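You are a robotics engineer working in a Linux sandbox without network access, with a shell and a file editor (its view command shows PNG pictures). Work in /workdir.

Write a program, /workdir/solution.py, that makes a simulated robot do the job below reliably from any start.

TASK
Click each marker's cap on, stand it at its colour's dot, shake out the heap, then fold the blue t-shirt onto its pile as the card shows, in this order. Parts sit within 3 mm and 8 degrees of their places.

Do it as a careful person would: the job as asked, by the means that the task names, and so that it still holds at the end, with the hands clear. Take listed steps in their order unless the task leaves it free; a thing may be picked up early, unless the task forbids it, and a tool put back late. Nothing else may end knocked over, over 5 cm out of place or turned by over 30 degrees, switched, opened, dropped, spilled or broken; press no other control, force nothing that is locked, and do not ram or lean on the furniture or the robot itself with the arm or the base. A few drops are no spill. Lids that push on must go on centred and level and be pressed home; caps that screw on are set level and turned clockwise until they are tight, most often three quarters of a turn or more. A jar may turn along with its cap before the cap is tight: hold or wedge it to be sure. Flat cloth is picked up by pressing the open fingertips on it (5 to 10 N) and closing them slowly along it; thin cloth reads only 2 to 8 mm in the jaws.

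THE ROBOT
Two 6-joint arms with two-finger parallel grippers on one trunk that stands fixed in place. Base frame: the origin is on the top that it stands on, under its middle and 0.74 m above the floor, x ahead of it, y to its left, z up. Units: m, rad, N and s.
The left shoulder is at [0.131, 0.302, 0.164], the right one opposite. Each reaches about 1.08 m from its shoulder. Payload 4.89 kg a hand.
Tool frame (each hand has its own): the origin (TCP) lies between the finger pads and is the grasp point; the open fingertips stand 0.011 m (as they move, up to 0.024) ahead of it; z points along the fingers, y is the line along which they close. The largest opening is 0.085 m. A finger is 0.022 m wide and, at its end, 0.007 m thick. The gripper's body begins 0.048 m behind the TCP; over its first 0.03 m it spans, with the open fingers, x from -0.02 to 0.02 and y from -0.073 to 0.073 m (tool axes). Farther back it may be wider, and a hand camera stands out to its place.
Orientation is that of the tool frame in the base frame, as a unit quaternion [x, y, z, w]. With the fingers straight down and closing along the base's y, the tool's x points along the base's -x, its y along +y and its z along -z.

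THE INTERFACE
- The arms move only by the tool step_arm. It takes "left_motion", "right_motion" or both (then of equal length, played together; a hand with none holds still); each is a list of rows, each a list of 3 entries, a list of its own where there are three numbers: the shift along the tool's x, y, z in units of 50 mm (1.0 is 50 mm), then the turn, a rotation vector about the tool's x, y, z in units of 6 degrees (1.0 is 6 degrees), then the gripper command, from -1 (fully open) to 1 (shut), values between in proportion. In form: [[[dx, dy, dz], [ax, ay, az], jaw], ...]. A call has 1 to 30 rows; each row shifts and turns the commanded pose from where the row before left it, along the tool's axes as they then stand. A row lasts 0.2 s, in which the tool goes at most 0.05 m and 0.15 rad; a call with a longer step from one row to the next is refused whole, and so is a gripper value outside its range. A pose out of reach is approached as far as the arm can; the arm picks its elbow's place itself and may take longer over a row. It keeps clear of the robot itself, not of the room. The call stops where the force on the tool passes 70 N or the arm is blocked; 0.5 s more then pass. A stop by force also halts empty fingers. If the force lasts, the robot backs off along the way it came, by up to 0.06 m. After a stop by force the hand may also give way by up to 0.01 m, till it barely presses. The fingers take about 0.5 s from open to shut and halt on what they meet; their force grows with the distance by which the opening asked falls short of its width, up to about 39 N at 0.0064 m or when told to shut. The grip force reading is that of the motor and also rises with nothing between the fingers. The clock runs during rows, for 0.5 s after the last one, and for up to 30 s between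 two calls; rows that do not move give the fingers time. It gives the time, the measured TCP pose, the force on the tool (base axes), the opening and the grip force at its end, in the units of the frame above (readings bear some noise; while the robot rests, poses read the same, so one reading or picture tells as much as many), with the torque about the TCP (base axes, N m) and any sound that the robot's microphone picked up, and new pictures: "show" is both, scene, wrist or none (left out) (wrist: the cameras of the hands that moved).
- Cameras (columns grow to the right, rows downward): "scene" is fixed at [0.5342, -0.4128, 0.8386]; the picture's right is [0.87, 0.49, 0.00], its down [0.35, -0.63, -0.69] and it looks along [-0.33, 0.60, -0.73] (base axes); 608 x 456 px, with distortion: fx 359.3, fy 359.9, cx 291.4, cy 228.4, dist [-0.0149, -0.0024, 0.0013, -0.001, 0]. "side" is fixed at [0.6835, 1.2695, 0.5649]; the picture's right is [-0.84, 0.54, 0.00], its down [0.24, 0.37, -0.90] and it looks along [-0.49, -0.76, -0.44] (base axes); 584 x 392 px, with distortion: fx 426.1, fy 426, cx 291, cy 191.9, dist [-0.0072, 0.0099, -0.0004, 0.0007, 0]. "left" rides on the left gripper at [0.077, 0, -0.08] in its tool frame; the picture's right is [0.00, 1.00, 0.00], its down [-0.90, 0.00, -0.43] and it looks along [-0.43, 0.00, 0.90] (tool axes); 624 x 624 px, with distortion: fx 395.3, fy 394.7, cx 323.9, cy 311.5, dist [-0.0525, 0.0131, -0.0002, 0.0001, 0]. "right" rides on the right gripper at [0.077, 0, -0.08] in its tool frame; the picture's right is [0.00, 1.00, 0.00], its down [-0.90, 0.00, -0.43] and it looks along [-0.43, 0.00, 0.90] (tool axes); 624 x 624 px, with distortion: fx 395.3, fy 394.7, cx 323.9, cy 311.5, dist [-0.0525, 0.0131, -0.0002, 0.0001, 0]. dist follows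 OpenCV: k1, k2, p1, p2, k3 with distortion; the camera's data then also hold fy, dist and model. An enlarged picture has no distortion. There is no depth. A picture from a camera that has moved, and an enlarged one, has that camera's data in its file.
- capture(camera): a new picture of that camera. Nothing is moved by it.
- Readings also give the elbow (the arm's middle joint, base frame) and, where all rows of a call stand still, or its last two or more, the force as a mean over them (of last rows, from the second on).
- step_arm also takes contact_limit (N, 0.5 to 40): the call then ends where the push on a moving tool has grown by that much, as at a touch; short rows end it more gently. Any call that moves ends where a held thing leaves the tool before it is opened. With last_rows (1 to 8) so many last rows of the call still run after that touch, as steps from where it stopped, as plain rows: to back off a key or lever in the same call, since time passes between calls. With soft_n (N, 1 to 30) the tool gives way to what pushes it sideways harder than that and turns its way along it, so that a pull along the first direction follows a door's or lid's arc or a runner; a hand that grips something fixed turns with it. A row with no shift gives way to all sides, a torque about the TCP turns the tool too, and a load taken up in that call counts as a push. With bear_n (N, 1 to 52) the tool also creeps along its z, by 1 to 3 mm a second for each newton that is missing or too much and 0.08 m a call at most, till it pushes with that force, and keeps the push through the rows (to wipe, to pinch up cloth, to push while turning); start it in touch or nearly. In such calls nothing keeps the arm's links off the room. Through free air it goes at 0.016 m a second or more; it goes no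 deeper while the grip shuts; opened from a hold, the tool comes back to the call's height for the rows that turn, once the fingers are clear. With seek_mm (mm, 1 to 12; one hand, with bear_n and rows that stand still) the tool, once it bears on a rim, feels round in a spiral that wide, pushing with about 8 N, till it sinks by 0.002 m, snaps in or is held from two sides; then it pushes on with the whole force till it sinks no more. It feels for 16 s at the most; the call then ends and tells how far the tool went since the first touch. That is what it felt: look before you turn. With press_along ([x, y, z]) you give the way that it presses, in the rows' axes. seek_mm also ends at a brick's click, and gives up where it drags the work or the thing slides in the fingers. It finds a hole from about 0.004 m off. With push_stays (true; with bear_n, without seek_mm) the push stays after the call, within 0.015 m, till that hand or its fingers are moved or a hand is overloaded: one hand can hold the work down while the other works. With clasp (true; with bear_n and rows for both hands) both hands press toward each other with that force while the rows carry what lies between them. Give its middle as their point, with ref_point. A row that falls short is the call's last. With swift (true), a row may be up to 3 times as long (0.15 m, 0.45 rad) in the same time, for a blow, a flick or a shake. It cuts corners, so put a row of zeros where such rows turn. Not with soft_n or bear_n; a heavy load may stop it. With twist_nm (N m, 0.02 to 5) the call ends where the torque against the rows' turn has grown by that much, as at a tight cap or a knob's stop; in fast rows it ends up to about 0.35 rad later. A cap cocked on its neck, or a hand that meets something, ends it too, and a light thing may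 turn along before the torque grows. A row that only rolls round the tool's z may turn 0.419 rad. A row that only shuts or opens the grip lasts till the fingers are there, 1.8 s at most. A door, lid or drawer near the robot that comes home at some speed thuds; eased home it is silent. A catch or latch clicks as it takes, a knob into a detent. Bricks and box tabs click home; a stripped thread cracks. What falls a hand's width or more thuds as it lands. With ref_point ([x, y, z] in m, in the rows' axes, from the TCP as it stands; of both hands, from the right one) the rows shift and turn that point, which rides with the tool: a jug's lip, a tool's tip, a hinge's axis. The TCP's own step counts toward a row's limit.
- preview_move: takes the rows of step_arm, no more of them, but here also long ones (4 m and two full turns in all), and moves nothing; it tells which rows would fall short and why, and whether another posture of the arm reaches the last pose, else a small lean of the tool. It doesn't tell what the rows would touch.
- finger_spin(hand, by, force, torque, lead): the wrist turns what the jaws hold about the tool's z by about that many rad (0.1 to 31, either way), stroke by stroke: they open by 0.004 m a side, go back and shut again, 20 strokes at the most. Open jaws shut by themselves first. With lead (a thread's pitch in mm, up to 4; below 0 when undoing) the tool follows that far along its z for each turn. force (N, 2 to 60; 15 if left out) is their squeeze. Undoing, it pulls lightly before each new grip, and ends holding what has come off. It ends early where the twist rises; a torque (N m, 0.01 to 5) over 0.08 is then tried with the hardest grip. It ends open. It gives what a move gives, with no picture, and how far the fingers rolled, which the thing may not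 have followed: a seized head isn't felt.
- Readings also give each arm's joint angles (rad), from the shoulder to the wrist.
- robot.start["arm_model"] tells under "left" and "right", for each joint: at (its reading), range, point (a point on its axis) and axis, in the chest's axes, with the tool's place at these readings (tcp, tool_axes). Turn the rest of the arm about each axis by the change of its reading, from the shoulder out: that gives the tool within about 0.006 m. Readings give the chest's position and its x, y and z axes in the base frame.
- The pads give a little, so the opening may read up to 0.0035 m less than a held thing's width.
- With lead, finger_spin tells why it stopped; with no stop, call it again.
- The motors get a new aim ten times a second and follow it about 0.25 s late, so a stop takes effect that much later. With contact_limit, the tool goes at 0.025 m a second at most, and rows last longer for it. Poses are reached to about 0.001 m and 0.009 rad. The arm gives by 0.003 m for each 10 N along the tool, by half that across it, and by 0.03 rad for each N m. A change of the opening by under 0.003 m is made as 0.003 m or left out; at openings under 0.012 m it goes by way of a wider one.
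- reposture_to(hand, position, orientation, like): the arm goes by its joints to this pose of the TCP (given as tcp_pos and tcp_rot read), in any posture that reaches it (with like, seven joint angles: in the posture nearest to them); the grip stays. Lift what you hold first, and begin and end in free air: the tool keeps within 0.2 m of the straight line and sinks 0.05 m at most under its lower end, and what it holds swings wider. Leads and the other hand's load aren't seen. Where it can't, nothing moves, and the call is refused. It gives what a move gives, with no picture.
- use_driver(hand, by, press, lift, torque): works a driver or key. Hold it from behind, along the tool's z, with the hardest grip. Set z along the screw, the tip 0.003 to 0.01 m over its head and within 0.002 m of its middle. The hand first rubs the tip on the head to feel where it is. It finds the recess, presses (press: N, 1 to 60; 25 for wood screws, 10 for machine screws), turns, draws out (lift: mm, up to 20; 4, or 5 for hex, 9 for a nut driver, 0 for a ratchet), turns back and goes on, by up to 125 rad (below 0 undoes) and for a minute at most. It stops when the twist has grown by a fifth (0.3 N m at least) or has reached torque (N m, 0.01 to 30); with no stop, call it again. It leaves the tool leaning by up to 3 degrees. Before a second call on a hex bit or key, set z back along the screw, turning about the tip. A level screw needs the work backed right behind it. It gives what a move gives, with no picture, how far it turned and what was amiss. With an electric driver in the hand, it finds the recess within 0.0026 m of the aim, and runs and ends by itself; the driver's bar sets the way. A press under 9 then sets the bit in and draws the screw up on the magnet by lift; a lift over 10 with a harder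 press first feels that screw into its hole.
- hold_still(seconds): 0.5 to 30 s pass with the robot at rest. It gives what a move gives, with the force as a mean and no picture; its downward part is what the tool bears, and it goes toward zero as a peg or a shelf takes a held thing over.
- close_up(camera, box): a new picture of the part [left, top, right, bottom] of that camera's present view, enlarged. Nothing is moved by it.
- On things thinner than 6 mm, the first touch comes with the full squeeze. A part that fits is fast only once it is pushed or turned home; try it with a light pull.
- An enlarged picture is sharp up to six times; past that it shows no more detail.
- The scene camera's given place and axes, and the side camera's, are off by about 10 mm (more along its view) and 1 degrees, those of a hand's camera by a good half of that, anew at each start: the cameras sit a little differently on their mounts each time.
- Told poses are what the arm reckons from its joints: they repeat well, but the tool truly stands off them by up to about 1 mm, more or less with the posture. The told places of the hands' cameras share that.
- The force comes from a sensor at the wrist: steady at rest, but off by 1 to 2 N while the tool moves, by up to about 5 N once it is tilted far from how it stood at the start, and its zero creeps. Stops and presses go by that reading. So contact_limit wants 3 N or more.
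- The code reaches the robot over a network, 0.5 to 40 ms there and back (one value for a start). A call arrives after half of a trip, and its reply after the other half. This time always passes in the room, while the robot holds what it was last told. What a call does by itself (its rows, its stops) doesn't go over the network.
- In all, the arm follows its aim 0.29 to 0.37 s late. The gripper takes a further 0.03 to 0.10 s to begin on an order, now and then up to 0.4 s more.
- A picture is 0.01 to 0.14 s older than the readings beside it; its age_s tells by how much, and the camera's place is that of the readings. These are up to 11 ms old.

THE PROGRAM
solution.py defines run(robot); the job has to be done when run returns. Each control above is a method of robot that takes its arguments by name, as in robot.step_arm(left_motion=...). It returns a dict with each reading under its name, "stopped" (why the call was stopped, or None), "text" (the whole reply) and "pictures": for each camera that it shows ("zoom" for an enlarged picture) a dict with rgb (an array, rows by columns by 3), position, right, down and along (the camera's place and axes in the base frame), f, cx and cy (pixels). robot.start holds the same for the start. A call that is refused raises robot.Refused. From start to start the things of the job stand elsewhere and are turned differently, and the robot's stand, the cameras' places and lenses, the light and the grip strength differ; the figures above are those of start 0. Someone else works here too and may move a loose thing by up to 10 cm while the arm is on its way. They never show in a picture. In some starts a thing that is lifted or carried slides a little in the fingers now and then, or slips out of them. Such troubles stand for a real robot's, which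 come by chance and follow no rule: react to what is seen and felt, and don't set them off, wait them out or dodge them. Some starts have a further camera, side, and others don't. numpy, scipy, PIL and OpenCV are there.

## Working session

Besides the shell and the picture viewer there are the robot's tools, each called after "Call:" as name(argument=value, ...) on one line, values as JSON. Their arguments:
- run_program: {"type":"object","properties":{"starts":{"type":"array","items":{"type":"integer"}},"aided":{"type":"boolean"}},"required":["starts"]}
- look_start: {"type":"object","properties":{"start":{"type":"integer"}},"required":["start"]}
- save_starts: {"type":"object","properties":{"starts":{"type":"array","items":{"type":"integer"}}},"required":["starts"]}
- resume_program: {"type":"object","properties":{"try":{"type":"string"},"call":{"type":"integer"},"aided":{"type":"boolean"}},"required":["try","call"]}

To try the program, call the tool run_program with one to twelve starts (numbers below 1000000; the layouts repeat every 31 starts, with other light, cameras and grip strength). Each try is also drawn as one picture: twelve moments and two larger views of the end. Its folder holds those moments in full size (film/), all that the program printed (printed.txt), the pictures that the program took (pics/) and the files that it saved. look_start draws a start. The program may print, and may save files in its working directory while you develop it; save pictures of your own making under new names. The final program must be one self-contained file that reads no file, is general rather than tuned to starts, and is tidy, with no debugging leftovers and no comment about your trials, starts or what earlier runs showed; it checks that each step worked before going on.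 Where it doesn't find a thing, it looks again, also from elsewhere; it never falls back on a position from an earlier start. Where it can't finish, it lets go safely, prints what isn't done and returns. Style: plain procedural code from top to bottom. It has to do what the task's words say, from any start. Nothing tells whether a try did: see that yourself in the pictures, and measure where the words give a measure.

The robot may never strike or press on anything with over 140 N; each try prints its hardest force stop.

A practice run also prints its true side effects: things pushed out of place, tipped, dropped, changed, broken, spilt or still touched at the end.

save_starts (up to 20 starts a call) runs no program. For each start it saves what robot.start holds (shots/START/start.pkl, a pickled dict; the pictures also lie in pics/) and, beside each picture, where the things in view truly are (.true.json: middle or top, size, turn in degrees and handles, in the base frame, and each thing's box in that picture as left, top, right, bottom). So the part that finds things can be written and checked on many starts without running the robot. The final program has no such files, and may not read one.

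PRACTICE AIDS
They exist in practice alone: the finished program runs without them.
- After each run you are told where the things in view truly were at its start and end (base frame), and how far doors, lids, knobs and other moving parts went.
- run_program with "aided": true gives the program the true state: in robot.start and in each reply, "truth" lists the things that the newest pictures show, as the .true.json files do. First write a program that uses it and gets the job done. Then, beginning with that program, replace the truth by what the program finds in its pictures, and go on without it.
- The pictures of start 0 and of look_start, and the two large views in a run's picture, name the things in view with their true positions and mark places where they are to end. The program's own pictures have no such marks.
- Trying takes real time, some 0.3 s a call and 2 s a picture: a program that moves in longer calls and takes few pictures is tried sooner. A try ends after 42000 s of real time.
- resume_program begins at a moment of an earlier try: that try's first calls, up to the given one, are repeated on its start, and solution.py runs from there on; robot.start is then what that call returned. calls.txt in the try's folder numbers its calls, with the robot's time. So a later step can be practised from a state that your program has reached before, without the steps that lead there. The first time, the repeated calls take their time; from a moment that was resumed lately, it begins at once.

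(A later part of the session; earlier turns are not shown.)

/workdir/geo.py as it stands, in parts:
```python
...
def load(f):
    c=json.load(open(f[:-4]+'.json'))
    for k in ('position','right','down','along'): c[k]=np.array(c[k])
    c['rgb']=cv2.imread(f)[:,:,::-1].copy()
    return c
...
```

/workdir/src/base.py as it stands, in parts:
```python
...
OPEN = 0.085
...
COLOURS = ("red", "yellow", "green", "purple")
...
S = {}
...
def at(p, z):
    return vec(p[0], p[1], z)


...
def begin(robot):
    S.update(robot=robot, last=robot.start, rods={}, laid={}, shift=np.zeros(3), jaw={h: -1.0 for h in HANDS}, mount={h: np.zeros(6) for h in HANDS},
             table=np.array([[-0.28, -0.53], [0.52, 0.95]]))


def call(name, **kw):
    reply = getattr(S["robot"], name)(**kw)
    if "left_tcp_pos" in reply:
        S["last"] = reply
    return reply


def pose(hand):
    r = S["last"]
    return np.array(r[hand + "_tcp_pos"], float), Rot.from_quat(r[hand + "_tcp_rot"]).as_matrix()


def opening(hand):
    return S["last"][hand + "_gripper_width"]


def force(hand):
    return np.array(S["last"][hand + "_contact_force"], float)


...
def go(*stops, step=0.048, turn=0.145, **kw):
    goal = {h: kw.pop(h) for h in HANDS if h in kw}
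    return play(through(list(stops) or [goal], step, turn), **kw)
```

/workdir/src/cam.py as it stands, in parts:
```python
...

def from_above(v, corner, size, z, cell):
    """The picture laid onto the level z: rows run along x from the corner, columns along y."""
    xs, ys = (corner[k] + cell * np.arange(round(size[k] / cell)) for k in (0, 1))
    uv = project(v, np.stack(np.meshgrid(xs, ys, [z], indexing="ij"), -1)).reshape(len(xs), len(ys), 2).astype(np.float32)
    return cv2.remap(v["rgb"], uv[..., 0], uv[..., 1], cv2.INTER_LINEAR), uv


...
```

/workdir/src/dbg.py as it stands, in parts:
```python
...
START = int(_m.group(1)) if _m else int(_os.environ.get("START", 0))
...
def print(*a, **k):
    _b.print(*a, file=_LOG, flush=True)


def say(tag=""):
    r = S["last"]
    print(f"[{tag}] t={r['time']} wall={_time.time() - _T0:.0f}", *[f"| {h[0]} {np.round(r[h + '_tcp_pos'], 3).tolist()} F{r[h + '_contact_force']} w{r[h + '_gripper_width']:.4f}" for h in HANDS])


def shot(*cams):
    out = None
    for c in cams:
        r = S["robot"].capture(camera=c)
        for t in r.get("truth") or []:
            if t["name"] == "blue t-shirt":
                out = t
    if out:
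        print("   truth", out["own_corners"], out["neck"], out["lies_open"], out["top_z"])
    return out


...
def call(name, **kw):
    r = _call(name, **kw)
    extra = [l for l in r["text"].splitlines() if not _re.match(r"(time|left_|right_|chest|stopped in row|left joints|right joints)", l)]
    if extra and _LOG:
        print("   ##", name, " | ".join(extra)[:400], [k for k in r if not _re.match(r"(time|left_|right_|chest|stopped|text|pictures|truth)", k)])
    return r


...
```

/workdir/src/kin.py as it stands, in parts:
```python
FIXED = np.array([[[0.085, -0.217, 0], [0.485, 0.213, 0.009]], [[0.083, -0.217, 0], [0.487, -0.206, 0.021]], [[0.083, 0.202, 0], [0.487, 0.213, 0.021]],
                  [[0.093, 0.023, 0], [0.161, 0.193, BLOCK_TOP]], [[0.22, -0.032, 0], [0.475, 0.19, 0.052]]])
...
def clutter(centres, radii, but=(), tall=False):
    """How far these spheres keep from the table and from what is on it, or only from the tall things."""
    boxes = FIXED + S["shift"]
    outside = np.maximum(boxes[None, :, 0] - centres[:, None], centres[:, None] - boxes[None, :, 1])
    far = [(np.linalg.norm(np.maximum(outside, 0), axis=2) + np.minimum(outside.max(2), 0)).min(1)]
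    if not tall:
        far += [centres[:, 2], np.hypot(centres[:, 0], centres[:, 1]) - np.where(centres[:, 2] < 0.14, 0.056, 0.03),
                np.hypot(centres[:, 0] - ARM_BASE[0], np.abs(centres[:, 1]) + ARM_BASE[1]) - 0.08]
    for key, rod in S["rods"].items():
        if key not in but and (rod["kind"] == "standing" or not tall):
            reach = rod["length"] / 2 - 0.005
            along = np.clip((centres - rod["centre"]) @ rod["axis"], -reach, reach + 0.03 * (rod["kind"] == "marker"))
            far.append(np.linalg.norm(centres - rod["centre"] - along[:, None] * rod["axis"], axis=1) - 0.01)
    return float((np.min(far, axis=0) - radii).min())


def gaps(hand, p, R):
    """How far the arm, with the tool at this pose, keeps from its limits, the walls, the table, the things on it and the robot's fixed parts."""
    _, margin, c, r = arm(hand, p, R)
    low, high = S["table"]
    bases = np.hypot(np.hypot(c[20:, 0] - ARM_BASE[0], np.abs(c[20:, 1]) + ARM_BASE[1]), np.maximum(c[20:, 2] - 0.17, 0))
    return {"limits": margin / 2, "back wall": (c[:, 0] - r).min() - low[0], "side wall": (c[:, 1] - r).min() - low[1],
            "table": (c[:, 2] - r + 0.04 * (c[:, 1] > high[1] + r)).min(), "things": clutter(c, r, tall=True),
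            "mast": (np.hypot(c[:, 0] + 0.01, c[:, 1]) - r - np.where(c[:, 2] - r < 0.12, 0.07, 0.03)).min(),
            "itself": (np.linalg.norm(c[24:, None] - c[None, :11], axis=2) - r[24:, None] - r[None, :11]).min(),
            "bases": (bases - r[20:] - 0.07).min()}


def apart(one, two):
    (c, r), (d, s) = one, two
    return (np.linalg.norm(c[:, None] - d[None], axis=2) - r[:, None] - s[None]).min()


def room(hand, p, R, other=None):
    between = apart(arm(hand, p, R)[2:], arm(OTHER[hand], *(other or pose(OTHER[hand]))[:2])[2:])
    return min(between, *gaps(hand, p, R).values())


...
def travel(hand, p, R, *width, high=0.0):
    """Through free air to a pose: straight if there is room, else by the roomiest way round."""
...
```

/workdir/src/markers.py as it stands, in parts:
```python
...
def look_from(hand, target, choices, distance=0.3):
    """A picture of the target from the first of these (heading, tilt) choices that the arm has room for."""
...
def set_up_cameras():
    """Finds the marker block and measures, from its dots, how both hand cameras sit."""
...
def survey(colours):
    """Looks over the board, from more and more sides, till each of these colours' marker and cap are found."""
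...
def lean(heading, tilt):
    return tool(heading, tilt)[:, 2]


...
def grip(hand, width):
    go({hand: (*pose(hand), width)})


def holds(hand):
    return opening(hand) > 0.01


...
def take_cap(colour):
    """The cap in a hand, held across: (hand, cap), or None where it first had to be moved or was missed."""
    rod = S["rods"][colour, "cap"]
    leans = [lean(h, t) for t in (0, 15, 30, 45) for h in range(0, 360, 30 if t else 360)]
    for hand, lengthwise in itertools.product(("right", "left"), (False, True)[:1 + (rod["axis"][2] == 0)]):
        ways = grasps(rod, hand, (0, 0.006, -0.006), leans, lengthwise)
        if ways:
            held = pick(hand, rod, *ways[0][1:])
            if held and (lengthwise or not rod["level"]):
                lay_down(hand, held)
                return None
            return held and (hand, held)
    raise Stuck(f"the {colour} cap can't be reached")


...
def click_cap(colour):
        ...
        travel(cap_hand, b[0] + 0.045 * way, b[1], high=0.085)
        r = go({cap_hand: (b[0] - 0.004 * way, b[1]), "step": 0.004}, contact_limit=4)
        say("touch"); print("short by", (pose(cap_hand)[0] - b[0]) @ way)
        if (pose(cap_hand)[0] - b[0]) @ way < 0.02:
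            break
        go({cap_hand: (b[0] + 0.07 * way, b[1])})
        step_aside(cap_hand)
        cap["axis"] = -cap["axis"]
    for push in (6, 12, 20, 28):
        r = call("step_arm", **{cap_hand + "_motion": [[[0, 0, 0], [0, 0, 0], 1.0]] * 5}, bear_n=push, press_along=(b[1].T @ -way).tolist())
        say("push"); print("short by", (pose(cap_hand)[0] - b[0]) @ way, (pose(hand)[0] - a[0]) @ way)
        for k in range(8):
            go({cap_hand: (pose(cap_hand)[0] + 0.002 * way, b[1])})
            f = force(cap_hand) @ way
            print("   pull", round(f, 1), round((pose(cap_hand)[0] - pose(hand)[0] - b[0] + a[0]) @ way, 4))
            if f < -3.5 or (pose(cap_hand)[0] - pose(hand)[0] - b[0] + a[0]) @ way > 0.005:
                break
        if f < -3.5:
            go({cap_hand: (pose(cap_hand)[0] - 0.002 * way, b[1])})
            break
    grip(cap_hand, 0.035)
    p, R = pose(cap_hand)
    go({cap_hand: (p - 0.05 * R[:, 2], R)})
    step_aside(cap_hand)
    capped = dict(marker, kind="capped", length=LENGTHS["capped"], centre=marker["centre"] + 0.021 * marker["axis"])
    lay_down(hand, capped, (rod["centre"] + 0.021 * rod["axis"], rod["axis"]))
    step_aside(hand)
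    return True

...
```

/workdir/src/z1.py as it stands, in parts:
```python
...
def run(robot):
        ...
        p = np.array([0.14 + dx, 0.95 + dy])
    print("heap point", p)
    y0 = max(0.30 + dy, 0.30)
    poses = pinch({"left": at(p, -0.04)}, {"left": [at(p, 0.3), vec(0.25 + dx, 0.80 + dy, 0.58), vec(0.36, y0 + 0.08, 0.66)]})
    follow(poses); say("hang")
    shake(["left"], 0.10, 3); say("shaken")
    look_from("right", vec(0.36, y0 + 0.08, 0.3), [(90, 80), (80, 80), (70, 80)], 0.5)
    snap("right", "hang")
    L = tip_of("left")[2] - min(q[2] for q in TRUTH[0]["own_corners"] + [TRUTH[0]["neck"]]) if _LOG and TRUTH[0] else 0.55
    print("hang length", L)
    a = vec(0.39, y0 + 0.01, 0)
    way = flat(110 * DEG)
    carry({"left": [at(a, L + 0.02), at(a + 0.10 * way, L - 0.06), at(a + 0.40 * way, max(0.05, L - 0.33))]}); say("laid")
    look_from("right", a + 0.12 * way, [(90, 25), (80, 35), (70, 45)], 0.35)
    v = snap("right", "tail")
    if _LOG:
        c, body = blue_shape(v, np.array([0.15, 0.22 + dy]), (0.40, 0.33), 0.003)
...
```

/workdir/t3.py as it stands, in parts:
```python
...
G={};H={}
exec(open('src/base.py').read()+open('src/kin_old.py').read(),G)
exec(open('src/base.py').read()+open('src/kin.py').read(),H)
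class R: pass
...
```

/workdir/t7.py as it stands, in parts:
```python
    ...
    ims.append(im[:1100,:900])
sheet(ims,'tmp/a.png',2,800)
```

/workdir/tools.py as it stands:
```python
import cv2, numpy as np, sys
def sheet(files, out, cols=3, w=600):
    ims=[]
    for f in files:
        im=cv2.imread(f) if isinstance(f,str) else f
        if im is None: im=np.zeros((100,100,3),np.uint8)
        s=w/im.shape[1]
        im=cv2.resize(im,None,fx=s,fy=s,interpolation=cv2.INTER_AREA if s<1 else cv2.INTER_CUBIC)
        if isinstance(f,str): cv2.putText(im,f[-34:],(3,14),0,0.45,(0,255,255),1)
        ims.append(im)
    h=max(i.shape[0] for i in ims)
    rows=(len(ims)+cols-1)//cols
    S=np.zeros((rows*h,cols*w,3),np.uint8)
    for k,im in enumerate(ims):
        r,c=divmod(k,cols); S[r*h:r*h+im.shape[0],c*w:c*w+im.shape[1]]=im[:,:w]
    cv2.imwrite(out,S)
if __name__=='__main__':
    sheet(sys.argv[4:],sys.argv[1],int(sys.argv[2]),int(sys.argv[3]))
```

```bash
cd /workdir; cut -c1-230 runs/013_start32/log.txt | grep -v '##' ; cat > vis.py <<'E'
import pickle, sys, glob, cv2, numpy as np
from tools import sheet
G={}
exec(open('src/base.py').read()+open('src/kin.py').read()+open('src/cam.py').read(),G)
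def top(f,cell=0.0016,z=0.003,label=True):
    d=pickle.load(open(f,'rb')); sh=d['shift']
    corner=np.array([-0.12,0.0+sh[1]]) if 'pile' in f else np.array([-0.12,0.17+sh[1]])
    size=(0.74,0.70)
    if 'heap' in f: corner=np.array([-0.2,0.75])+sh[:2]; size=(0.45,0.42); cell*=0.6; z=-0.035
    im,_=G['from_above'](d['v'],corner,size,z,cell)
    im=np.ascontiguousarray(im[:,:,::-1])
    t=d['truth']
    if t and label:
        for k,p in enumerate(t['own_corners']+[t['neck']]):
            q=tuple(int(round(a)) for a in ((np.array(p[:2])-corner)/cell)[::-1])
            cv2.circle(im,q,2,(255,255,255),-1); cv2.putText(im,['H0','H1','T2','T3','N'][k],q,0,0.4,(255,255,255),1)
        cv2.putText(im,str(t['lies_open']),(3,30),0,0.45,(0,255,255),1)
    cv2.putText(im,f[5:].replace('.pkl','').replace('start',''),(3,14),0,0.45,(0,255,255),1)
    return im
if __name__=='__main__':
    fs=[f for a in sys.argv[3:] for f in sorted(glob.glob(a))]
    sheet([top(f) if 'hang' not in f else cv2.cvtColor(pickle.load(open(f,'rb'))['v']['rgb'],cv2.COLOR_RGB2BGR) for f in fs],'tmp/a.png',int(sys.argv[1]),int(sys.argv[2]))
E
python vis.py 4 440 'runs/013*/v*_diag.pkl' 'runs/013*/v*_side.pkl'
```

```text
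{'bear': 0, 'close': 1}
   truth heap [[0.037, 0.877, -0.038], [0.029, 0.954, -0.039], [0.152, 0.96, -0.039], [-0.028, 0.905, -0.037]] [0.116, 1.041, -0.038] 0.17 0.088
heap point [-0.021  0.874]
[hover] t=35.3 wall=35 | l [-0.022, 0.873, 0.063] F[-0.1, 0.1, 0.5] w0.0403 | r [0.42, -0.019, 0.298] F[0.5, -1.3, -1.2] w0.0851
[pressed] t=36.8 wall=47 | l [-0.022, 0.877, -0.014] F[-0.6, 1.6, 12.1] w0.0414 | r [0.42, -0.019, 0.298] F[0.2, -1.3, -1.3] w0.0851
[pinch left [-0.022  0.877 -0.035] tilt 0 heading 200] t=38.4 wall=72 | l [-0.022, 0.877, -0.012] F[-1.1, 6.5, 25.6] w0.0065 | r [0.42, -0.02, 0.298] F[0.4, -1.2, -1.3] w0.0851
[hang] t=44.9 wall=163 | l [0.357, 0.392, 0.687] F[-0.4, 0.5, -1.1] w0.0049 | r [0.42, -0.019, 0.298] F[0.5, -1.1, -1.3] w0.0851
[shaken] t=47.9 wall=204 | l [0.357, 0.392, 0.687] F[-0.3, 0.1, -1.0] w0.0049 | r [0.42, -0.019, 0.298] F[0.1, -0.8, -1.4] w0.0851
   truth hang [[0.371, 0.325, 0.415], [0.427, 0.352, 0.237], [0.362, 0.431, 0.232], [0.334, 0.367, 0.629]] [0.332, 0.402, 0.422] 0.1 0.676
hang length 0.43108413911306775
[laid] t=55.5 wall=311 | l [0.254, 0.685, 0.124] F[0.0, -0.1, -0.1] w0.0049 | r [0.29, -0.019, 0.379] F[1.8, -2.1, 0.6] w0.0851
   truth tail [[0.225, 0.46, 0.004], [0.48, 0.358, 0.002], [0.399, 0.353, 0.004], [0.229, 0.674, 0.074]] [0.311, 0.499, 0.009] 0.32 0.114
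tail point [0.478 0.371]
[hover] t=59.7 wall=405 | l [0.254, 0.685, 0.124] F[0.3, -0.1, 0.0] w0.0049 | r [0.478, 0.371, 0.103] F[0.1, -0.2, 0.0] w0.0403
[pressed] t=61.2 wall=436 | l [0.254, 0.685, 0.124] F[0.7, -0.1, 0.0] w0.0049 | r [0.478, 0.371, 0.025] F[-0.1, -0.9, 8.7] w0.0407
[pinch right [0.477 0.372 0.003] tilt 0 heading 100] t=62.8 wall=466 | l [0.254, 0.685, 0.124] F[0.4, -0.1, -0.1] w0.0049 | r [0.477, 0.372, 0.027] F[-3.0, -1.2, 15.8] w0.0030
[up] t=66.1 wall=528 | l [0.541, 0.701, 0.372] F[-0.3, 0.1, -0.1] w0.0049 | r [0.561, 0.324, 0.367] F[0.9, -1.4, -2.3] w0.0030
stopped: stopped in row 11 (right hand): the force on the tool changed by as much as was asked; the commanded pose now lies on the row's line, as far along as the tool got
[taut] t=69.0 wall=580 | l [0.539, 0.743, 0.373] F[-0.3, -1.4, -0.2] w0.0049 | r [0.562, 0.282, 0.366] F[1.1, 0.5, -1.4] w0.0030
span 0.4551349583827039
[shaken] t=71.7 wall=629 | l [0.54, 0.737, 0.373] F[0.0, -1.0, -0.7] w0.0049 | r [0.562, 0.287, 0.367] F[1.0, -0.2, -1.9] w0.0030
   truth diag_hang [[0.528, 0.543, 0.171], [0.559, 0.301, 0.345], [0.584, 0.456, 0.03], [0.534, 0.7, 0.303]] [0.557, 0.716, 0.107] 0.13 0.365
[laid] t=76.0 wall=708 | l [0.049, 0.63, 0.05] F[-1.0, 0.4, -0.7] w0.0049 | r [0.331, 0.291, 0.048] F[-0.5, 0.2, -0.1] w0.0030
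   truth diag [[0.304, 0.581, 0.002], [0.33, 0.282, 0.002], [0.49, 0.618, 0.009], [0.086, 0.603, 0.001]] [0.249, 0.764, 0.002] 0.66 0.039
[looked] t=80.5 wall=726 | l [0.3, 0.567, 0.57] F[-0.7, -0.1, -0.8] w0.0847 | r [0.42, -0.019, 0.301] F[1.1, -0.7, -1.5] w0.0851
side points [0.326 0.291] [0.479 0.613] 0.3568529299872848
[hover] t=83.8 wall=728 | l [0.479, 0.614, 0.102] F[-0.2, 0.3, 0.5] w0.0395 | r [0.328, 0.291, 0.102] F[-0.1, -0.9, -0.3] w0.0399
[pressed] t=85.3 wall=735 | l [0.48, 0.614, 0.024] F[-0.2, 0.2, 7.4] w0.0399 | r [0.326, 0.292, 0.024] F[-0.2, -1.2, 5.8] w0.0399
[pinch right [0.326 0.292 0.002] tilt 0 heading 100 left [0.48  0.615 0.002] tilt 0 heading 260] t=86.9 wall=752 | l [0.48, 0.615, 0.026] F[-2.2, 0.9, 14.0] w0.0023 | r [0.326, 0.292, 0.026] F[-1.0, -0.5, 10.3] w0.0030
[up] t=90.0 wall=784 | l [0.54, 0.7, 0.417] F[0.2, 0.2, -0.1] w0.0023 | r [0.562, 0.338, 0.419] F[0.9, -1.4, -1.8] w0.0030
[shaken] t=92.0 wall=803 | l [0.539, 0.7, 0.417] F[0.3, 0.1, -0.8] w0.0023 | r [0.562, 0.338, 0.419] F[1.3, -1.4, -1.7] w0.0030
[laid] t=96.5 wall=848 | l [0.057, 0.572, 0.051] F[-0.4, -0.5, -1.9] w0.0023 | r [0.219, 0.251, 0.048] F[-0.5, 0.0, -0.3] w0.0030
   truth side [[0.506, 0.258, 0.002], [0.222, 0.234, 0.012], [0.044, 0.555, 0.012], [0.543, 0.645, -0.029]] [0.278, 0.699, 0.002] 0.93 0.031
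[looked] t=103.3 wall=885 | l [0.301, 0.565, 0.569] F[-0.5, 0.0, -0.5] w0.0851 | r [0.419, -0.02, 0.3] F[0.6, -1.1, -1.1] w0.0847
```

View /workdir/tmp/a.png

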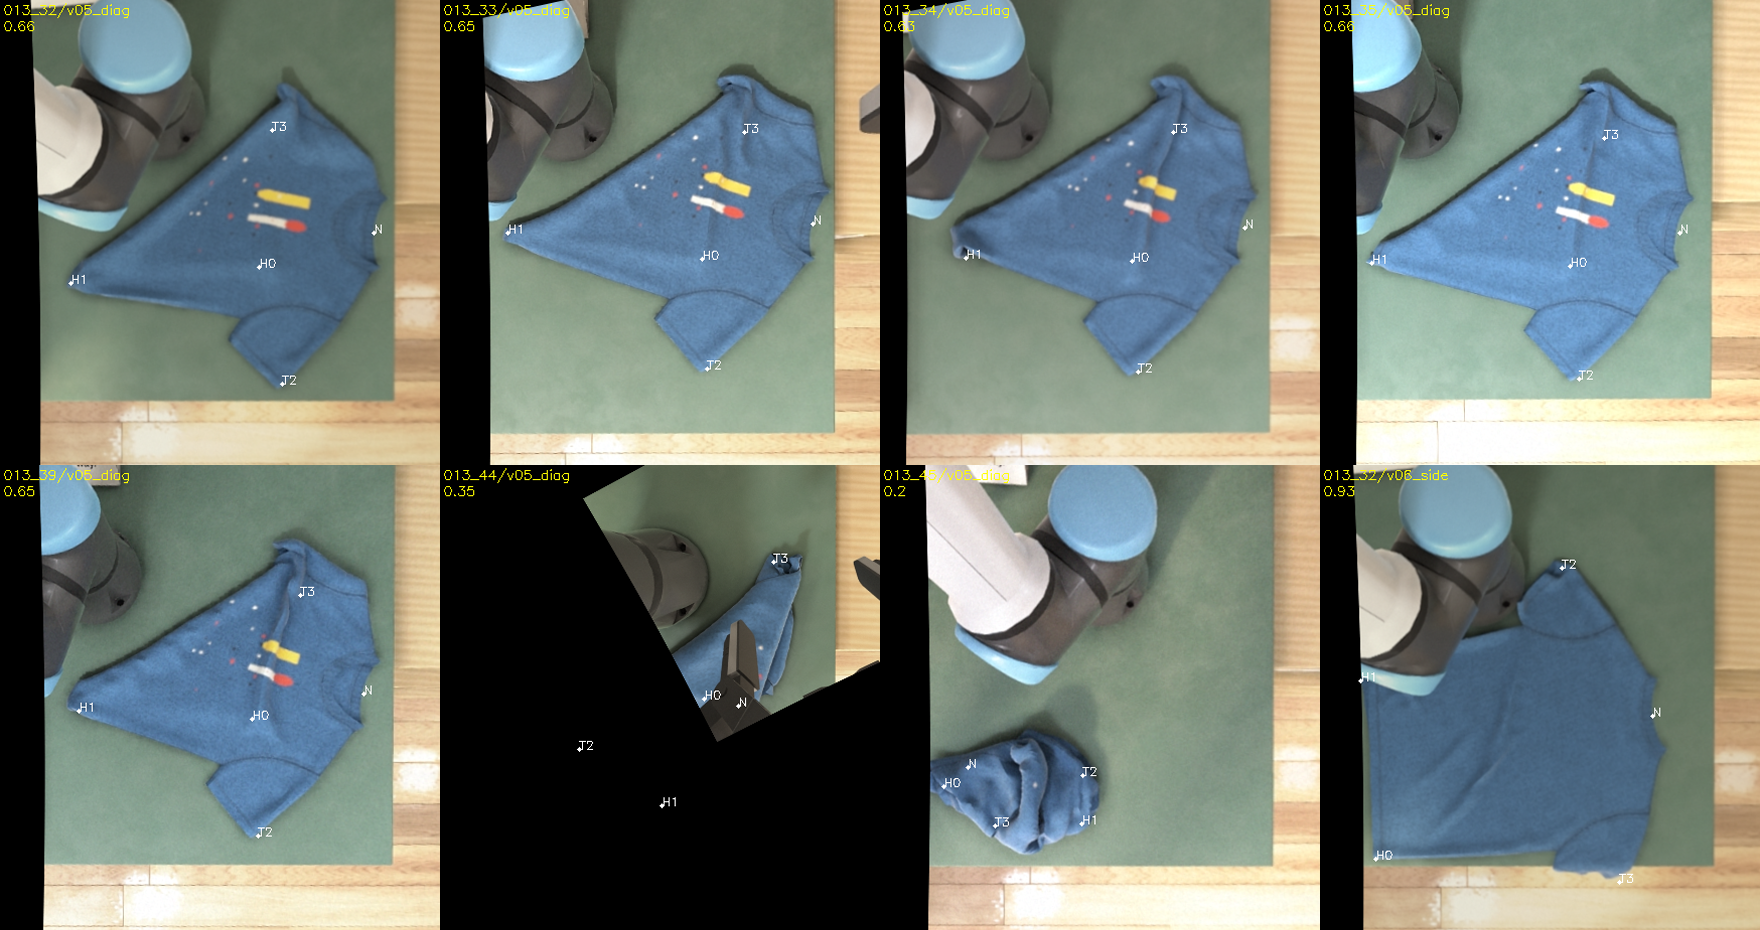

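```bash
cd /workdir; for s in 31 33 34 35 39 44 45; do echo == $s; grep -E 'bear|pinch|pressed|heap point|hang length|span|\[hang|tail|##' runs/013_start$s/log.txt | grep -v 'truth tail' | sed -E 's/\| r \[0\.42.*//; s/wall=[0-9]+ //' | cut -c1-200 | head -14; done; python - <<'E'
from vis import *
a=top('runs/013_start32/v06_side.pkl',cell=0.0008)
b=top('runs/013_start35/v05_diag.pkl',cell=0.0008)
cv2.imwrite('tmp/a.png',np.hstack([a[100:880],b[100:880]]))
E
```

```text
== 31
{'bear': 7, 'close': 3}
heap point [-0.032  0.872]
[pinch left [-0.032  0.874 -0.034] tilt 0 heading 200] t=43.3 | l [-0.032, 0.874, -0.01] F[-0.3, 0.6, 7.1] w0.0052 
[hang] t=46.4 | l [0.124, 0.833, 0.478] F[0.5, -0.8, -0.9] w0.0000 
hang length 0.4939011479288486
== 33
{'bear': 7, 'close': 1}
heap point [0.042 0.925]
[pinch left [ 0.042  0.925 -0.034] tilt 0 heading 280] t=38.8 | l [0.042, 0.925, -0.011] F[0.9, -1.0, 5.5] w0.0029 | r [0.47, 0.03, 0.301] F[-0.5, -1.9, 2.6] w0.0852
[hang] t=44.6 | l [0.361, 0.434, 0.684] F[-0.3, 0.8, -1.5] w0.0029 | r [0.47, 0.03, 0.301] F[-0.5, -1.8, 2.5] w0.0852
hang length 0.45259266256170927
tail point [0.452 0.406]
[pinch right [0.453 0.408 0.002] tilt 15 heading 80] t=63.4 | l [0.253, 0.738, 0.148] F[-0.2, 0.5, -0.8] w0.0029 | r [0.454, 0.412, 0.027] F[-1.0, -1.6, 7.1] w0.0016
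span 0.4877189845793637
== 34
{'bear': 0, 'close': 3}
   ## step_arm head pan, tilt: [0.771, 1.038] ["left joints allow a turn about the tool's z of", 'head pan, tilt']
   ## step_arm head pan, tilt: [0.771, 1.038] ["right joints allow a turn about the tool's z of", 'head pan, tilt']
   ## step_arm head pan, tilt: [0.771, 1.038] ["right joints allow a turn about the tool's z of", 'head pan, tilt']
   ## step_arm head pan, tilt: [0.771, 1.038] ["right joints allow a turn about the tool's z of", 'head pan, tilt']
   ## step_arm head pan, tilt: [0.771, 1.038] ["right joints allow a turn about the tool's z of", 'head pan, tilt']
   ## step_arm head pan, tilt: [0.771, 1.038] ["right joints allow a turn about the tool's z of", 'head pan, tilt']
   ## step_arm head pan, tilt: [0.771, 1.038] ["right joints allow a turn about the tool's z of", 'head pan, tilt']
   ## step_arm head pan, tilt: [0.771, 1.038] ["left joints allow a turn about the tool's z of", 'head pan, tilt']
   ## step_arm head pan, tilt: [0.771, 1.038] ["left joints allow a turn about the tool's z of", 'head pan, tilt']
   ## step_arm head pan, tilt: [0.771, 1.038] ["left joints allow a turn about the tool's z of", 'head pan, tilt']
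   ## step_arm head pan, tilt: [0.771, 1.038] ["left joints allow a turn about the tool's z of", 'head pan, tilt']
   ## step_arm head pan, tilt: [0.771, 1.038] ["left joints allow a turn about the tool's z of", 'head pan, tilt']
   ## step_arm head pan, tilt: [0.771, 1.038] ["left joints allow a turn about the tool's z of", "right joints allow a turn about the tool's z of", 'head pan, tilt']
== 35
{'bear': 0, 'close': 1}
heap point [-0.093  0.939]
[pressed] t=33.7 | l [-0.092, 0.94, -0.013] F[1.5, -2.7, 14.6] w0.0413 
[pinch left [-0.093  0.94  -0.035] tilt 0 heading 280] t=35.1 | l [-0.093, 0.94, -0.012] F[7.7, -0.4, 29.1] w0.0032 
[hang] t=42.0 | l [0.364, 0.494, 0.68] F[1.2, -1.4, -2.2] w0.0027 
hang length 0.4495384245912033
tail point [0.383 0.437]
[pressed] t=58.4 | l [0.254, 0.787, 0.143] F[0.0, -0.9, -0.9] w0.0027 | r [0.383, 0.443, 0.028] F[-1.7, -0.5, 8.7] w0.0405
[pinch right [0.383 0.439 0.004] tilt 15 heading 80] t=59.8 | l [0.254, 0.787, 0.143] F[0.2, -0.8, -1.1] w0.0027 | r [0.383, 0.443, 0.03] F[-4.1, 1.3, 16.6] w0.0047
span 0.4645901905035951
   ## step_arm right hand out of reach, approached as far as the arm can: row 7 (row 7: the arm would meet the other arm; short by 0.013 m and 0.017 rad) ['right hand out of reach, approached as far a
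   ## step_arm right hand out of reach, approached as far as the arm can: row 2 (row 2: the arm would meet the other arm; short by 0.003 m and 0.0 rad) ['right hand out of reach, approached as far as 
[pressed] t=86.1 | l [0.455, 0.683, 0.071] F[0.4, -0.2, -0.2] w0.0405 | r [0.302, 0.333, 0.09] F[-1.2, 0.2, 0.3] w0.0405
== 39
{'bear': 7, 'close': 1}
   ## step_arm head pan, tilt: [0.794, 1.136] ["left joints allow a turn about the tool's z of", 'head pan, tilt']
   ## step_arm head pan, tilt: [0.794, 1.136] ["right joints allow a turn about the tool's z of", 'head pan, tilt']
   ## step_arm head pan, tilt: [0.794, 1.136] ["right joints allow a turn about the tool's z of", 'head pan, tilt']
   ## step_arm head pan, tilt: [0.794, 1.136] ["right joints allow a turn about the tool's z of", 'head pan, tilt']
   ## step_arm head pan, tilt: [0.794, 1.136] ["right joints allow a turn about the tool's z of", 'head pan, tilt']
   ## step_arm head pan, tilt: [0.794, 1.136] ["right joints allow a turn about the tool's z of", 'head pan, tilt']
   ## step_arm head pan, tilt: [0.794, 1.136] ["left joints allow a turn about the tool's z of", 'head pan, tilt']
   ## step_arm head pan, tilt: [0.794, 1.136] ["left joints allow a turn about the tool's z of", 'head pan, tilt']
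   ## step_arm head pan, tilt: [0.794, 1.136] ["left joints allow a turn about the tool's z of", 'head pan, tilt']
   ## step_arm head pan, tilt: [0.794, 1.136] ["left joints allow a turn about the tool's z of", 'head pan, tilt']
   ## step_arm head pan, tilt: [0.794, 1.136] ["left joints allow a turn about the tool's z of", 'head pan, tilt']
   ## step_arm head pan, tilt: [0.794, 1.136] ["left joints allow a turn about the tool's z of", "right joints allow a turn about the tool's z of", 'head pan, tilt']
heap point [-0.089  0.962]
== 44
{'bear': 0, 'close': 3}
heap point [-0.046  0.766]
[pressed] t=36.0 | l [-0.047, 0.768, -0.014] F[-0.4, 2.9, 13.9] w0.0416 
[pinch left [-0.048  0.768 -0.035] tilt 0 heading 200] t=38.4 | l [-0.048, 0.768, -0.012] F[-1.0, 6.9, 28.8] w0.0043 
[hang] t=43.8 | l [0.356, 0.39, 0.683] F[-0.2, 0.3, -1.1] w0.0040 
hang length 0.43640466412815393
tail point [0.423 0.325]
[pressed] t=59.7 | l [0.256, 0.684, 0.129] F[0.1, -0.5, -0.6] w0.0040 
[pinch right [0.423 0.326 0.002] tilt 0 heading 100] t=66.1 | l [0.256, 0.684, 0.129] F[0.0, 0.1, -0.6] w0.0040 
span 0.4664786445159093
   ## step_arm left hand out of reach, approached as far as the arm can: row 2 (row 2: the arm would meet the other arm; short by 0.035 m and 0.087 rad) | right hand out of reach, approached as far as
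== 45
{'bear': 7, 'close': 3}
heap point [-0.089  0.772]
[pinch left [-0.089  0.774 -0.034] tilt 0 heading 200] t=44.3 | l [-0.089, 0.773, -0.01] F[-0.1, 1.5, 7.4] w0.0043 
[hang] t=50.0 | l [0.36, 0.385, 0.684] F[0.0, 0.1, -0.6] w0.0039 
hang length 0.5689007857813514
tail point [0.337 0.296]
[pinch right [0.336 0.297 0.002] tilt 0 heading 100] t=67.2 | l [0.253, 0.684, 0.262] F[0.0, 0.3, 0.0] w0.0000 | r [0.336, 0.297, 0.026] F[1.4, 0.9, 6.2] w0.0047
   ## step_arm right hand out of reach, approached as far as the arm can: row 4 (row 4: the arm would meet the other arm; short by 0.008 m and 0.0 rad) ['right hand out of reach, approached as far as 
span 0.5201190370360491
[pinch right [0.39  0.163 0.005] tilt 0 heading 80] t=94.8 | l [0.449, 0.386, 0.035] F[0.1, 0.0, 0.3] w0.0406 | r [0.39, 0.163, 0.029] F[0.1, 0.8, 6.5] w0.0047
[pinch left [0.45  0.386 0.007] tilt 0 heading 260] t=98.2 | l [0.45, 0.386, 0.031] F[0.0, 0.7, 6.1] w0.0039 | r [0.39, 0.163, 0.029] F[0.1, 0.9, 6.4] w0.0047
```

View /workdir/tmp/a.png

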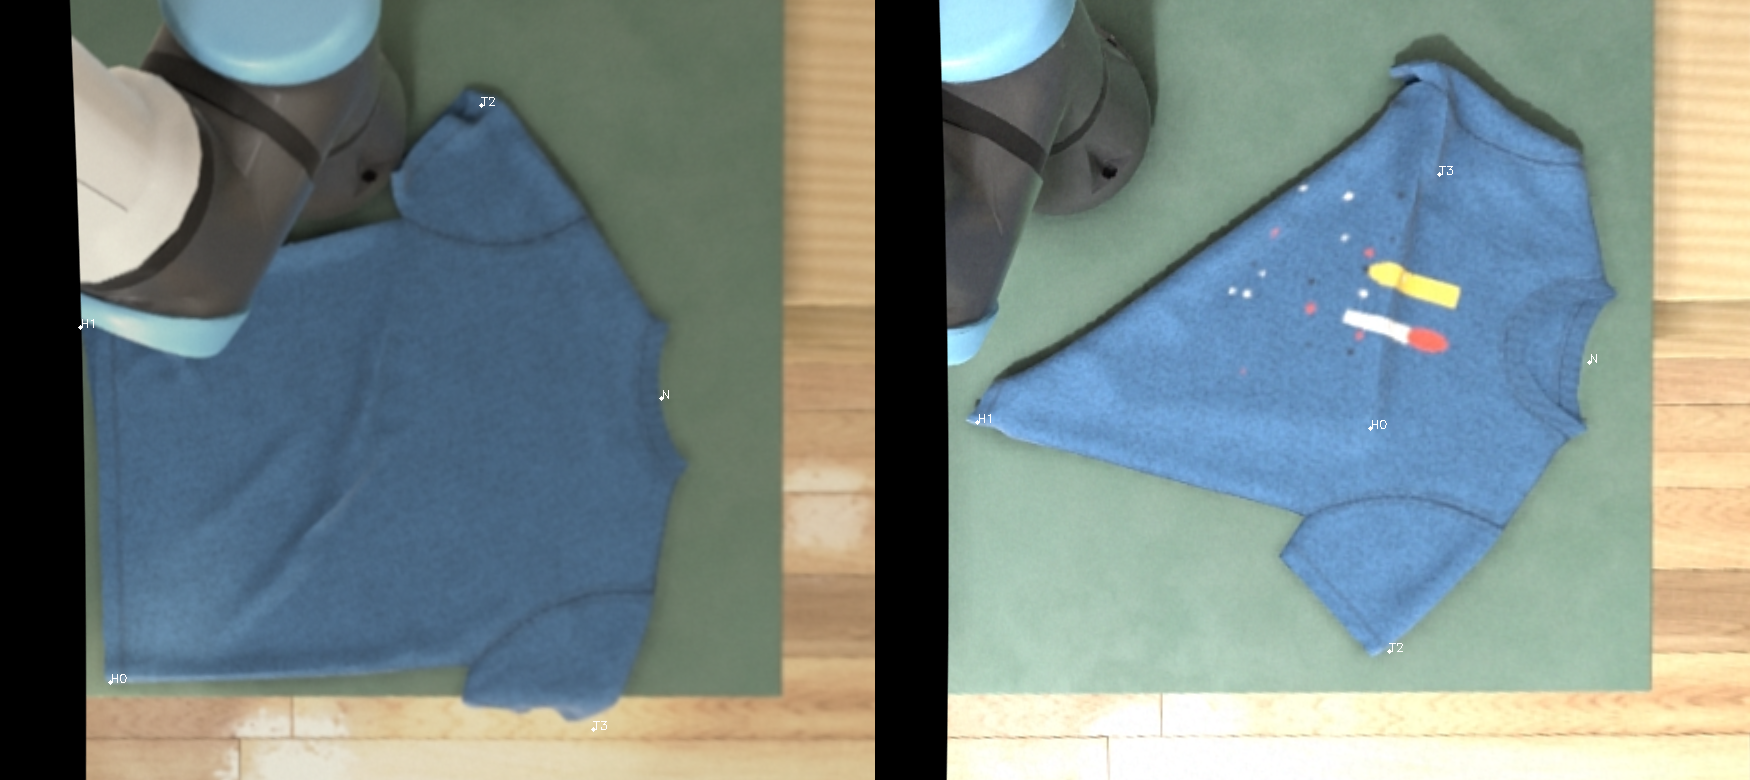

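```bash
cd /workdir; sed -i 's/(time|left_|right_|chest|stopped in row|left joints|right joints)/(time|left_|right_|chest|stopped in row|left joints|right joints|head pan)/; s/" | ".join(extra)\[:400\], \[k for k in r.*$/" | ".join(extra)[:300], [np.round(np.r_[r[h + "_tcp_pos"], r[h + "_tcp_rot"]], 3).tolist() for h in HANDS] if "meet" in r["text"] else "")/' src/dbg.py; tail -42 src/dbg.py | head -8; grep -h -E 'stopped|\[(hang|shaken|laid)' runs/013_start31/log.txt runs/013_start45/log.txt | cut -c1-250; tail -5 runs/013_start35/calls.txt | cut -c1-300; grep -h 'side points' runs/013*/log.txt; python - <<'E'
G={}
exec(open('solution.py').read(),G)
import numpy as np
tool,arm,apart,vec=G['tool'],G['arm'],G['apart'],G['vec']
for hl in (240,260,280,300):
  for tr in (0,15,30):
    a=arm('left',vec(0.455,0.683,0.071),tool(hl,0)); b=arm('right',vec(0.302,0.333,0.09),tool(80,tr))
    d=np.linalg.norm(a[2][:,None]-b[2][None],axis=2)-a[3][:,None]-b[3][None]
    print(hl,tr,round(d.min(),3),np.unravel_index(d.argmin(),d.shape))
E
python tools.py tmp/a.png 2 800 runs/013_start35/film/$(ls runs/013_start35/film | tail -1) runs/013_start35/film/$(ls runs/013_start35/film | tail -2 | head -1); ls runs/013_start35/film
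```

```text
    r = _call(name, **kw)
    extra = [l for l in r["text"].splitlines() if not _re.match(r"(time|left_|right_|chest|stopped in row|left joints|right joints|head pan)", l)]
    if extra and _LOG:
        print("   ##", name, " | ".join(extra)[:300], [np.round(np.r_[r[h + "_tcp_pos"], r[h + "_tcp_rot"]], 3).tolist() for h in HANDS] if "meet" in r["text"] else "")
    return r


import pickle as _pickle
stopped: stopped in row 13 (left hand): the held thing left the tool; the commanded pose is now the measured one
[hang] t=46.4 wall=203 | l [0.124, 0.833, 0.478] F[0.5, -0.8, -0.9] w0.0000 | r [0.42, -0.02, 0.299] F[-0.6, -0.1, 0.8] w0.0853
[shaken] t=48.6 wall=213 | l [0.125, 0.833, 0.478] F[0.4, -0.3, -0.6] w0.0000 | r [0.42, -0.02, 0.299] F[-0.1, 0.5, 0.7] w0.0853
[laid] t=57.7 wall=222 | l [0.252, 0.685, 0.187] F[0.9, -0.2, 0.2] w0.0000 | r [0.29, -0.019, 0.378] F[0.7, 1.0, 3.2] w0.0853
[hang] t=50.0 wall=250 | l [0.36, 0.385, 0.684] F[0.0, 0.1, -0.6] w0.0039 | r [0.42, -0.12, 0.3] F[0.4, 0.8, 0.6] w0.0850
stopped: stopped in row 4 (left hand): the held thing left the tool; the commanded pose is now the measured one
[shaken] t=51.6 wall=269 | l [0.361, 0.384, 0.593] F[0.1, 0.3, -0.1] w0.0000 | r [0.42, -0.12, 0.3] F[0.7, 1.1, 0.1] w0.0850
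[laid] t=59.0 wall=286 | l [0.253, 0.684, 0.262] F[0.0, 0.6, 0.1] w0.0000 | r [0.29, -0.019, 0.379] F[-0.4, 1.3, 1.4] w0.0850
[shaken] t=74.3 wall=465 | l [0.252, 0.729, 0.342] F[-0.2, 0.1, -0.2] w0.0000 | r [0.336, 0.252, 0.189] F[0.5, 0.3, -0.7] w0.0047
[laid] t=79.3 wall=553 | l [0.005, 0.68, 0.048] F[0.3, 0.1, 0.2] w0.0000 | r [0.33, 0.291, 0.049] F[0.8, 0.7, 0.6] w0.0047
[shaken] t=103.2 wall=814 | l [0.54, 0.602, 0.42] F[0.3, 0.0, -0.6] w0.0039 | r [0.56, 0.362, 0.421] F[0.2, 1.2, -0.2] w0.0043
44 78.9 s step_arm
45 78.9 s capture
46 82.1 s step_arm
47 85.0 s step_arm
48 86.1 s step_arm
side points [0.326 0.291] [0.479 0.613] 0.3568529299872848
side points [0.254 0.335] [0.451 0.644] 0.36674302749401017
side points [0.271 0.35 ] [0.458 0.622] 0.3304141758046302
side points [0.291 0.359] [0.456 0.689] 0.3687724231851339
side points [0.257 0.388] [0.446 0.685] 0.3513146744199232
side points [0.249 0.484] [0.232 0.587] 0.10407795807305564
side points [0.39  0.162] [0.449 0.386] 0.23117468423078677
240 0 0.011 (np.int64(2), np.int64(37))
240 15 0.006 (np.int64(2), np.int64(37))
240 30 0.005 (np.int64(2), np.int64(37))
260 0 0.011 (np.int64(2), np.int64(37))
260 15 0.006 (np.int64(2), np.int64(37))
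260 30 0.005 (np.int64(2), np.int64(37))
280 0 0.011 (np.int64(2), np.int64(37))
280 15 0.006 (np.int64(2), np.int64(37))
280 30 0.005 (np.int64(2), np.int64(37))
300 0 0.011 (np.int64(2), np.int64(37))
300 15 0.006 (np.int64(2), np.int64(37))
300 30 0.005 (np.int64(2), np.int64(37))
00_0s.png
01_6s.png
02_12s.png
03_24s.png
04_32s.png
05_42s.png
06_48s.png
07_55s.png
08_64s.png
09_76s.png
10_82s.png
11_86s.png
```

View /workdir/runs/013_start35/film.png

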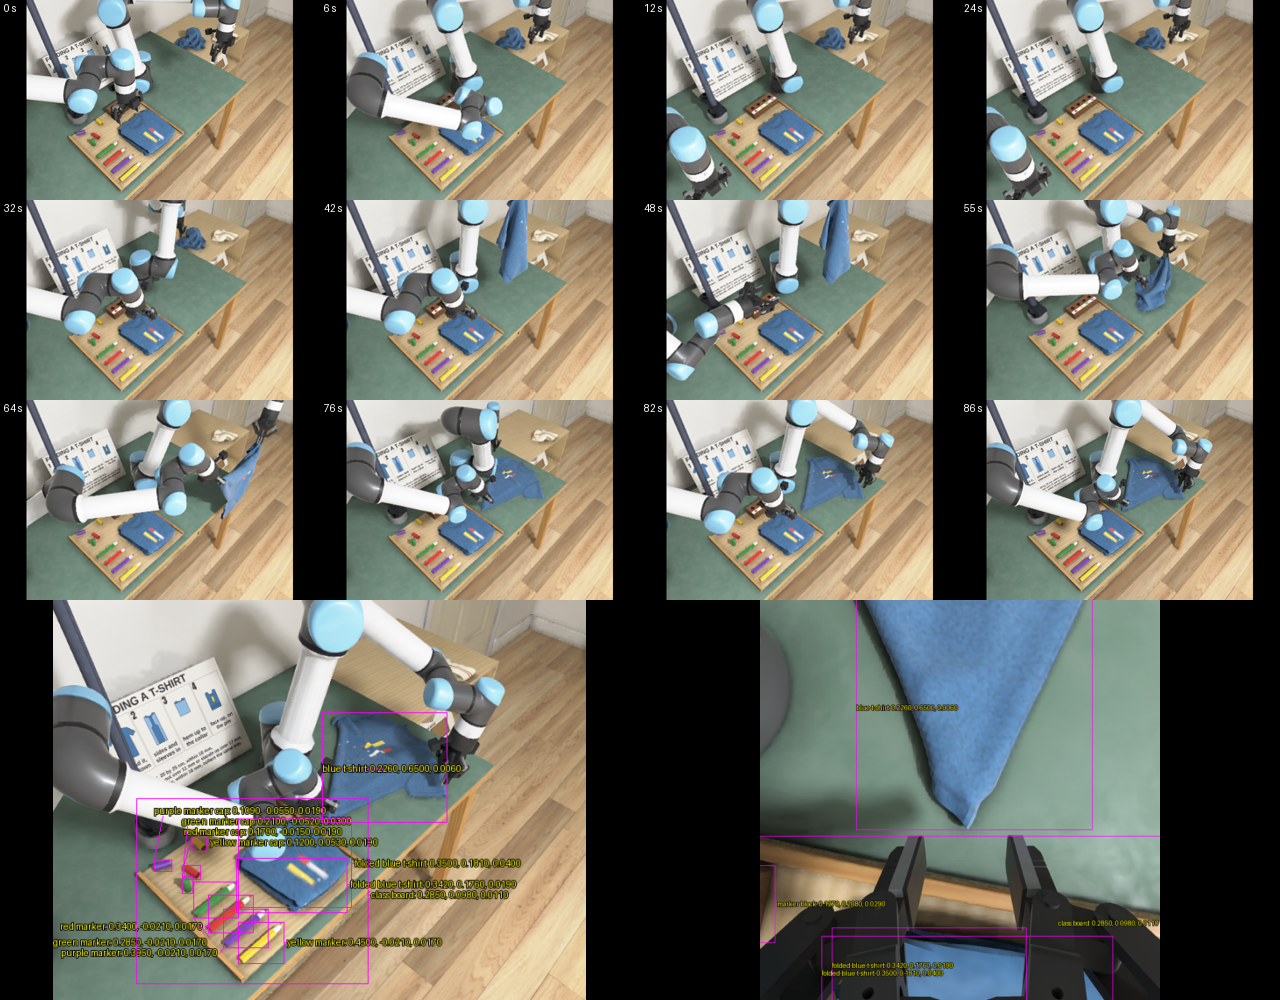

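```bash
cd /workdir; python - <<'E'
k=open('src/kin.py').read()
k=k.replace('''"mast": (np.hypot(c[:, 0] + 0.01, c[:, 1]) - r - np.where(c[:, 2] - r < 0.12, 0.07, 0.03)).min(),''','''"mast": (np.hypot(c[:, 0], c[:, 1]) - r - np.where(c[:, 2] - r / 2 < 0.12, 0.055, 0.028)).min(),''')
k=k.replace("- r[:, None] - s[None]).min()\n\n\ndef room","- r[:, None] - s[None]).min() - 0.01\n\n\ndef room")
k=k.replace("    boxes = FIXED + S[\"shift\"]\n","    boxes = FIXED + S[\"shift\"]\n    boxes[3] += S[\"block moved\"]\n")
open('src/kin.py','w').write(k)
b=open('src/base.py').read()
b=b.replace("shift=np.zeros(3),","shift=np.zeros(3),").replace("def call(name","def call(name").replace('''[0.52, 0.95]]))''','''[0.52, 0.95]]))
    S["block moved"] = np.zeros(3)''')
open('src/base.py','w').write(b)
m=open('src/markers.py').read()
old=m[m.index("    for push in (6, 12, 20, 28):"):m.index("    grip(cap_hand, 0.035)")]
new='''    base = pose(cap_hand)[0]
    out = []
    for k in range(1, 13):
        r = go({cap_hand: (pose(cap_hand)[0] - 0.002 * way, b[1])}) if MODE == 0 else call("step_arm", **{cap_hand + "_motion": [[[0, 0, 0], [0, 0, 0], 1.0]] * 8}, bear_n=10 + 5 * k, press_along=(b[1].T @ -way).tolist())
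        out.append(f"{force(cap_hand) @ way:.0f}/{force(hand) @ way:.0f}N {1000 * (pose(cap_hand)[0] - pose(hand)[0] - b[0] + a[0]) @ way:.1f}" + ("SNAP" if r.get("heard") else ""))
        if r.get("heard") or (MODE and k > 6):
            break
    print("PUSH", colour, S["last"][hand + "_grip_force"], *out, sep=" | ")
    go({cap_hand: (pose(cap_hand)[0] + 0.004 * way, b[1])})
'''
m=m.replace(old,new)
m=m.replace('''leans = [lean(h, t) for t in (0, 15, 30, 45) for''','''leans = [lean(h, t) for t in (0, 15, 30, 45, 57) for''')
open('src/markers.py','w').write(m)
E
cat > src/y3.py <<'E'


def slide_block(by):
    end = S["dots"]["red"] - vec(0.0205, 0.012, 0.024)
    R = tool(270, -35)
    p = end - 0.008 * R[:, 2]
    print("room", room("right", p, R), room("right", p + by, R))
    travel("right", p - 0.06 * R[:, 2], R, OPEN, high=0.10)
    go(right=(p, R), step=0.01, contact_limit=5); say("at block")
    grip("right", 0.064); say("gripped")
    go(right=(p + by, R), step=0.005, contact_limit=12); say("slid")
    grip("right", OPEN)
    go(right=(pose("right")[0] - 0.07 * R[:, 2], R))


def run(robot):
    global MODE
    MODE = START % 2
    begin(robot)
    try:
        set_up_cameras()
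        survey(COLOURS)
        for colour in COLOURS:
            for attempt in range(3):
                try:
                    if click_cap(colour):
                        break
                except Stuck as e:
                    print("STUCK", e)
                    if holds("left") and opening("left") < 0.02 or holds("right") and opening("right") < 0.02:
                        raise
                    break
                survey([colour])
        travel("left", vec(0.0, 0.80, 0.30), tool(250, 0))
        slide_block(vec(0, -0.09, 0))
        look_from("right", at(S["dots"]["yellow"], 0.06), [(170, 30)])
    except Exception as e:
        import traceback
        print("CRASH", traceback.format_exc()[-600:])
E
./mk.sh base.py kin.py cam.py dbg.py rods.py markers.py y3.py; cat drym.py | head -40
```

```text
import sys, os, numpy as np, traceback, time, math
from fake import Fake
np.set_printoptions(precision=3,suppress=True,linewidth=200)
def patch(G,f,seed):
    S=G['S']; T={t['name']:t for t in f.start['truth']}; rng=np.random.default_rng(seed)
    sh=np.round((np.array(T["red marker"]["centre"]) - [0.34, -0.121, 0.017]) / 0.05) * 0.05
    def setup():
        S['shift']=sh; S['table']=np.array([[-0.33, -0.63], [0.52, 0.80]]) + sh[:2]
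        S['dots']={c:np.array([0.1475,0.048+0.04*k,0.049])+sh for k,c in enumerate(G['COLOURS'])}
        G['park']('left'); G['park']('right')
        for k,c in enumerate(G['COLOURS']):
            S['rods'][c,'marker']=dict(colour=c,kind='marker',length=0.1,level=True,miss=0,centre=np.array(T[c+' marker']['centre'])-[0,0.016,0],axis=G['Y'].copy())
            t=T.get(c+' marker cap')
            a=-G['Z'] if t['tilt']==0 else G['flat'](rng.uniform(0,6.28))
            S['rods'][c,'cap']=dict(colour=c,kind='cap',length=0.042,miss=0,level=t['tilt'] in (0,90,91),centre=np.array(t['centre']),axis=a)
    G['set_up_cameras']=setup
    G['find_rods']=lambda views: dict(S['rods'])
    G['refit']=lambda v,rod: rod
    G['mouth_side']=lambda v,h,cap: (1 if cap['axis'][2]>0.3 else -1) if abs(cap['axis'][2])>0.3 and False else rng.choice([1,-1])
if __name__=='__main__':
  for n in sys.argv[1:]:
    os.environ['START']=n
    G={}
    exec(open('solution.py').read(),G)
    f=Fake(int(n)%31,G); patch(G,f,int(n))
    print('!! start',n); t=time.time()
    try: G['run'](f)
    except Exception as e: print('!!',repr(e),[l.split('line')[1] for l in traceback.format_exc().splitlines() if 'File' in l][1:])
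    print('!! time',f.r['time'],round(time.time()-t))
```

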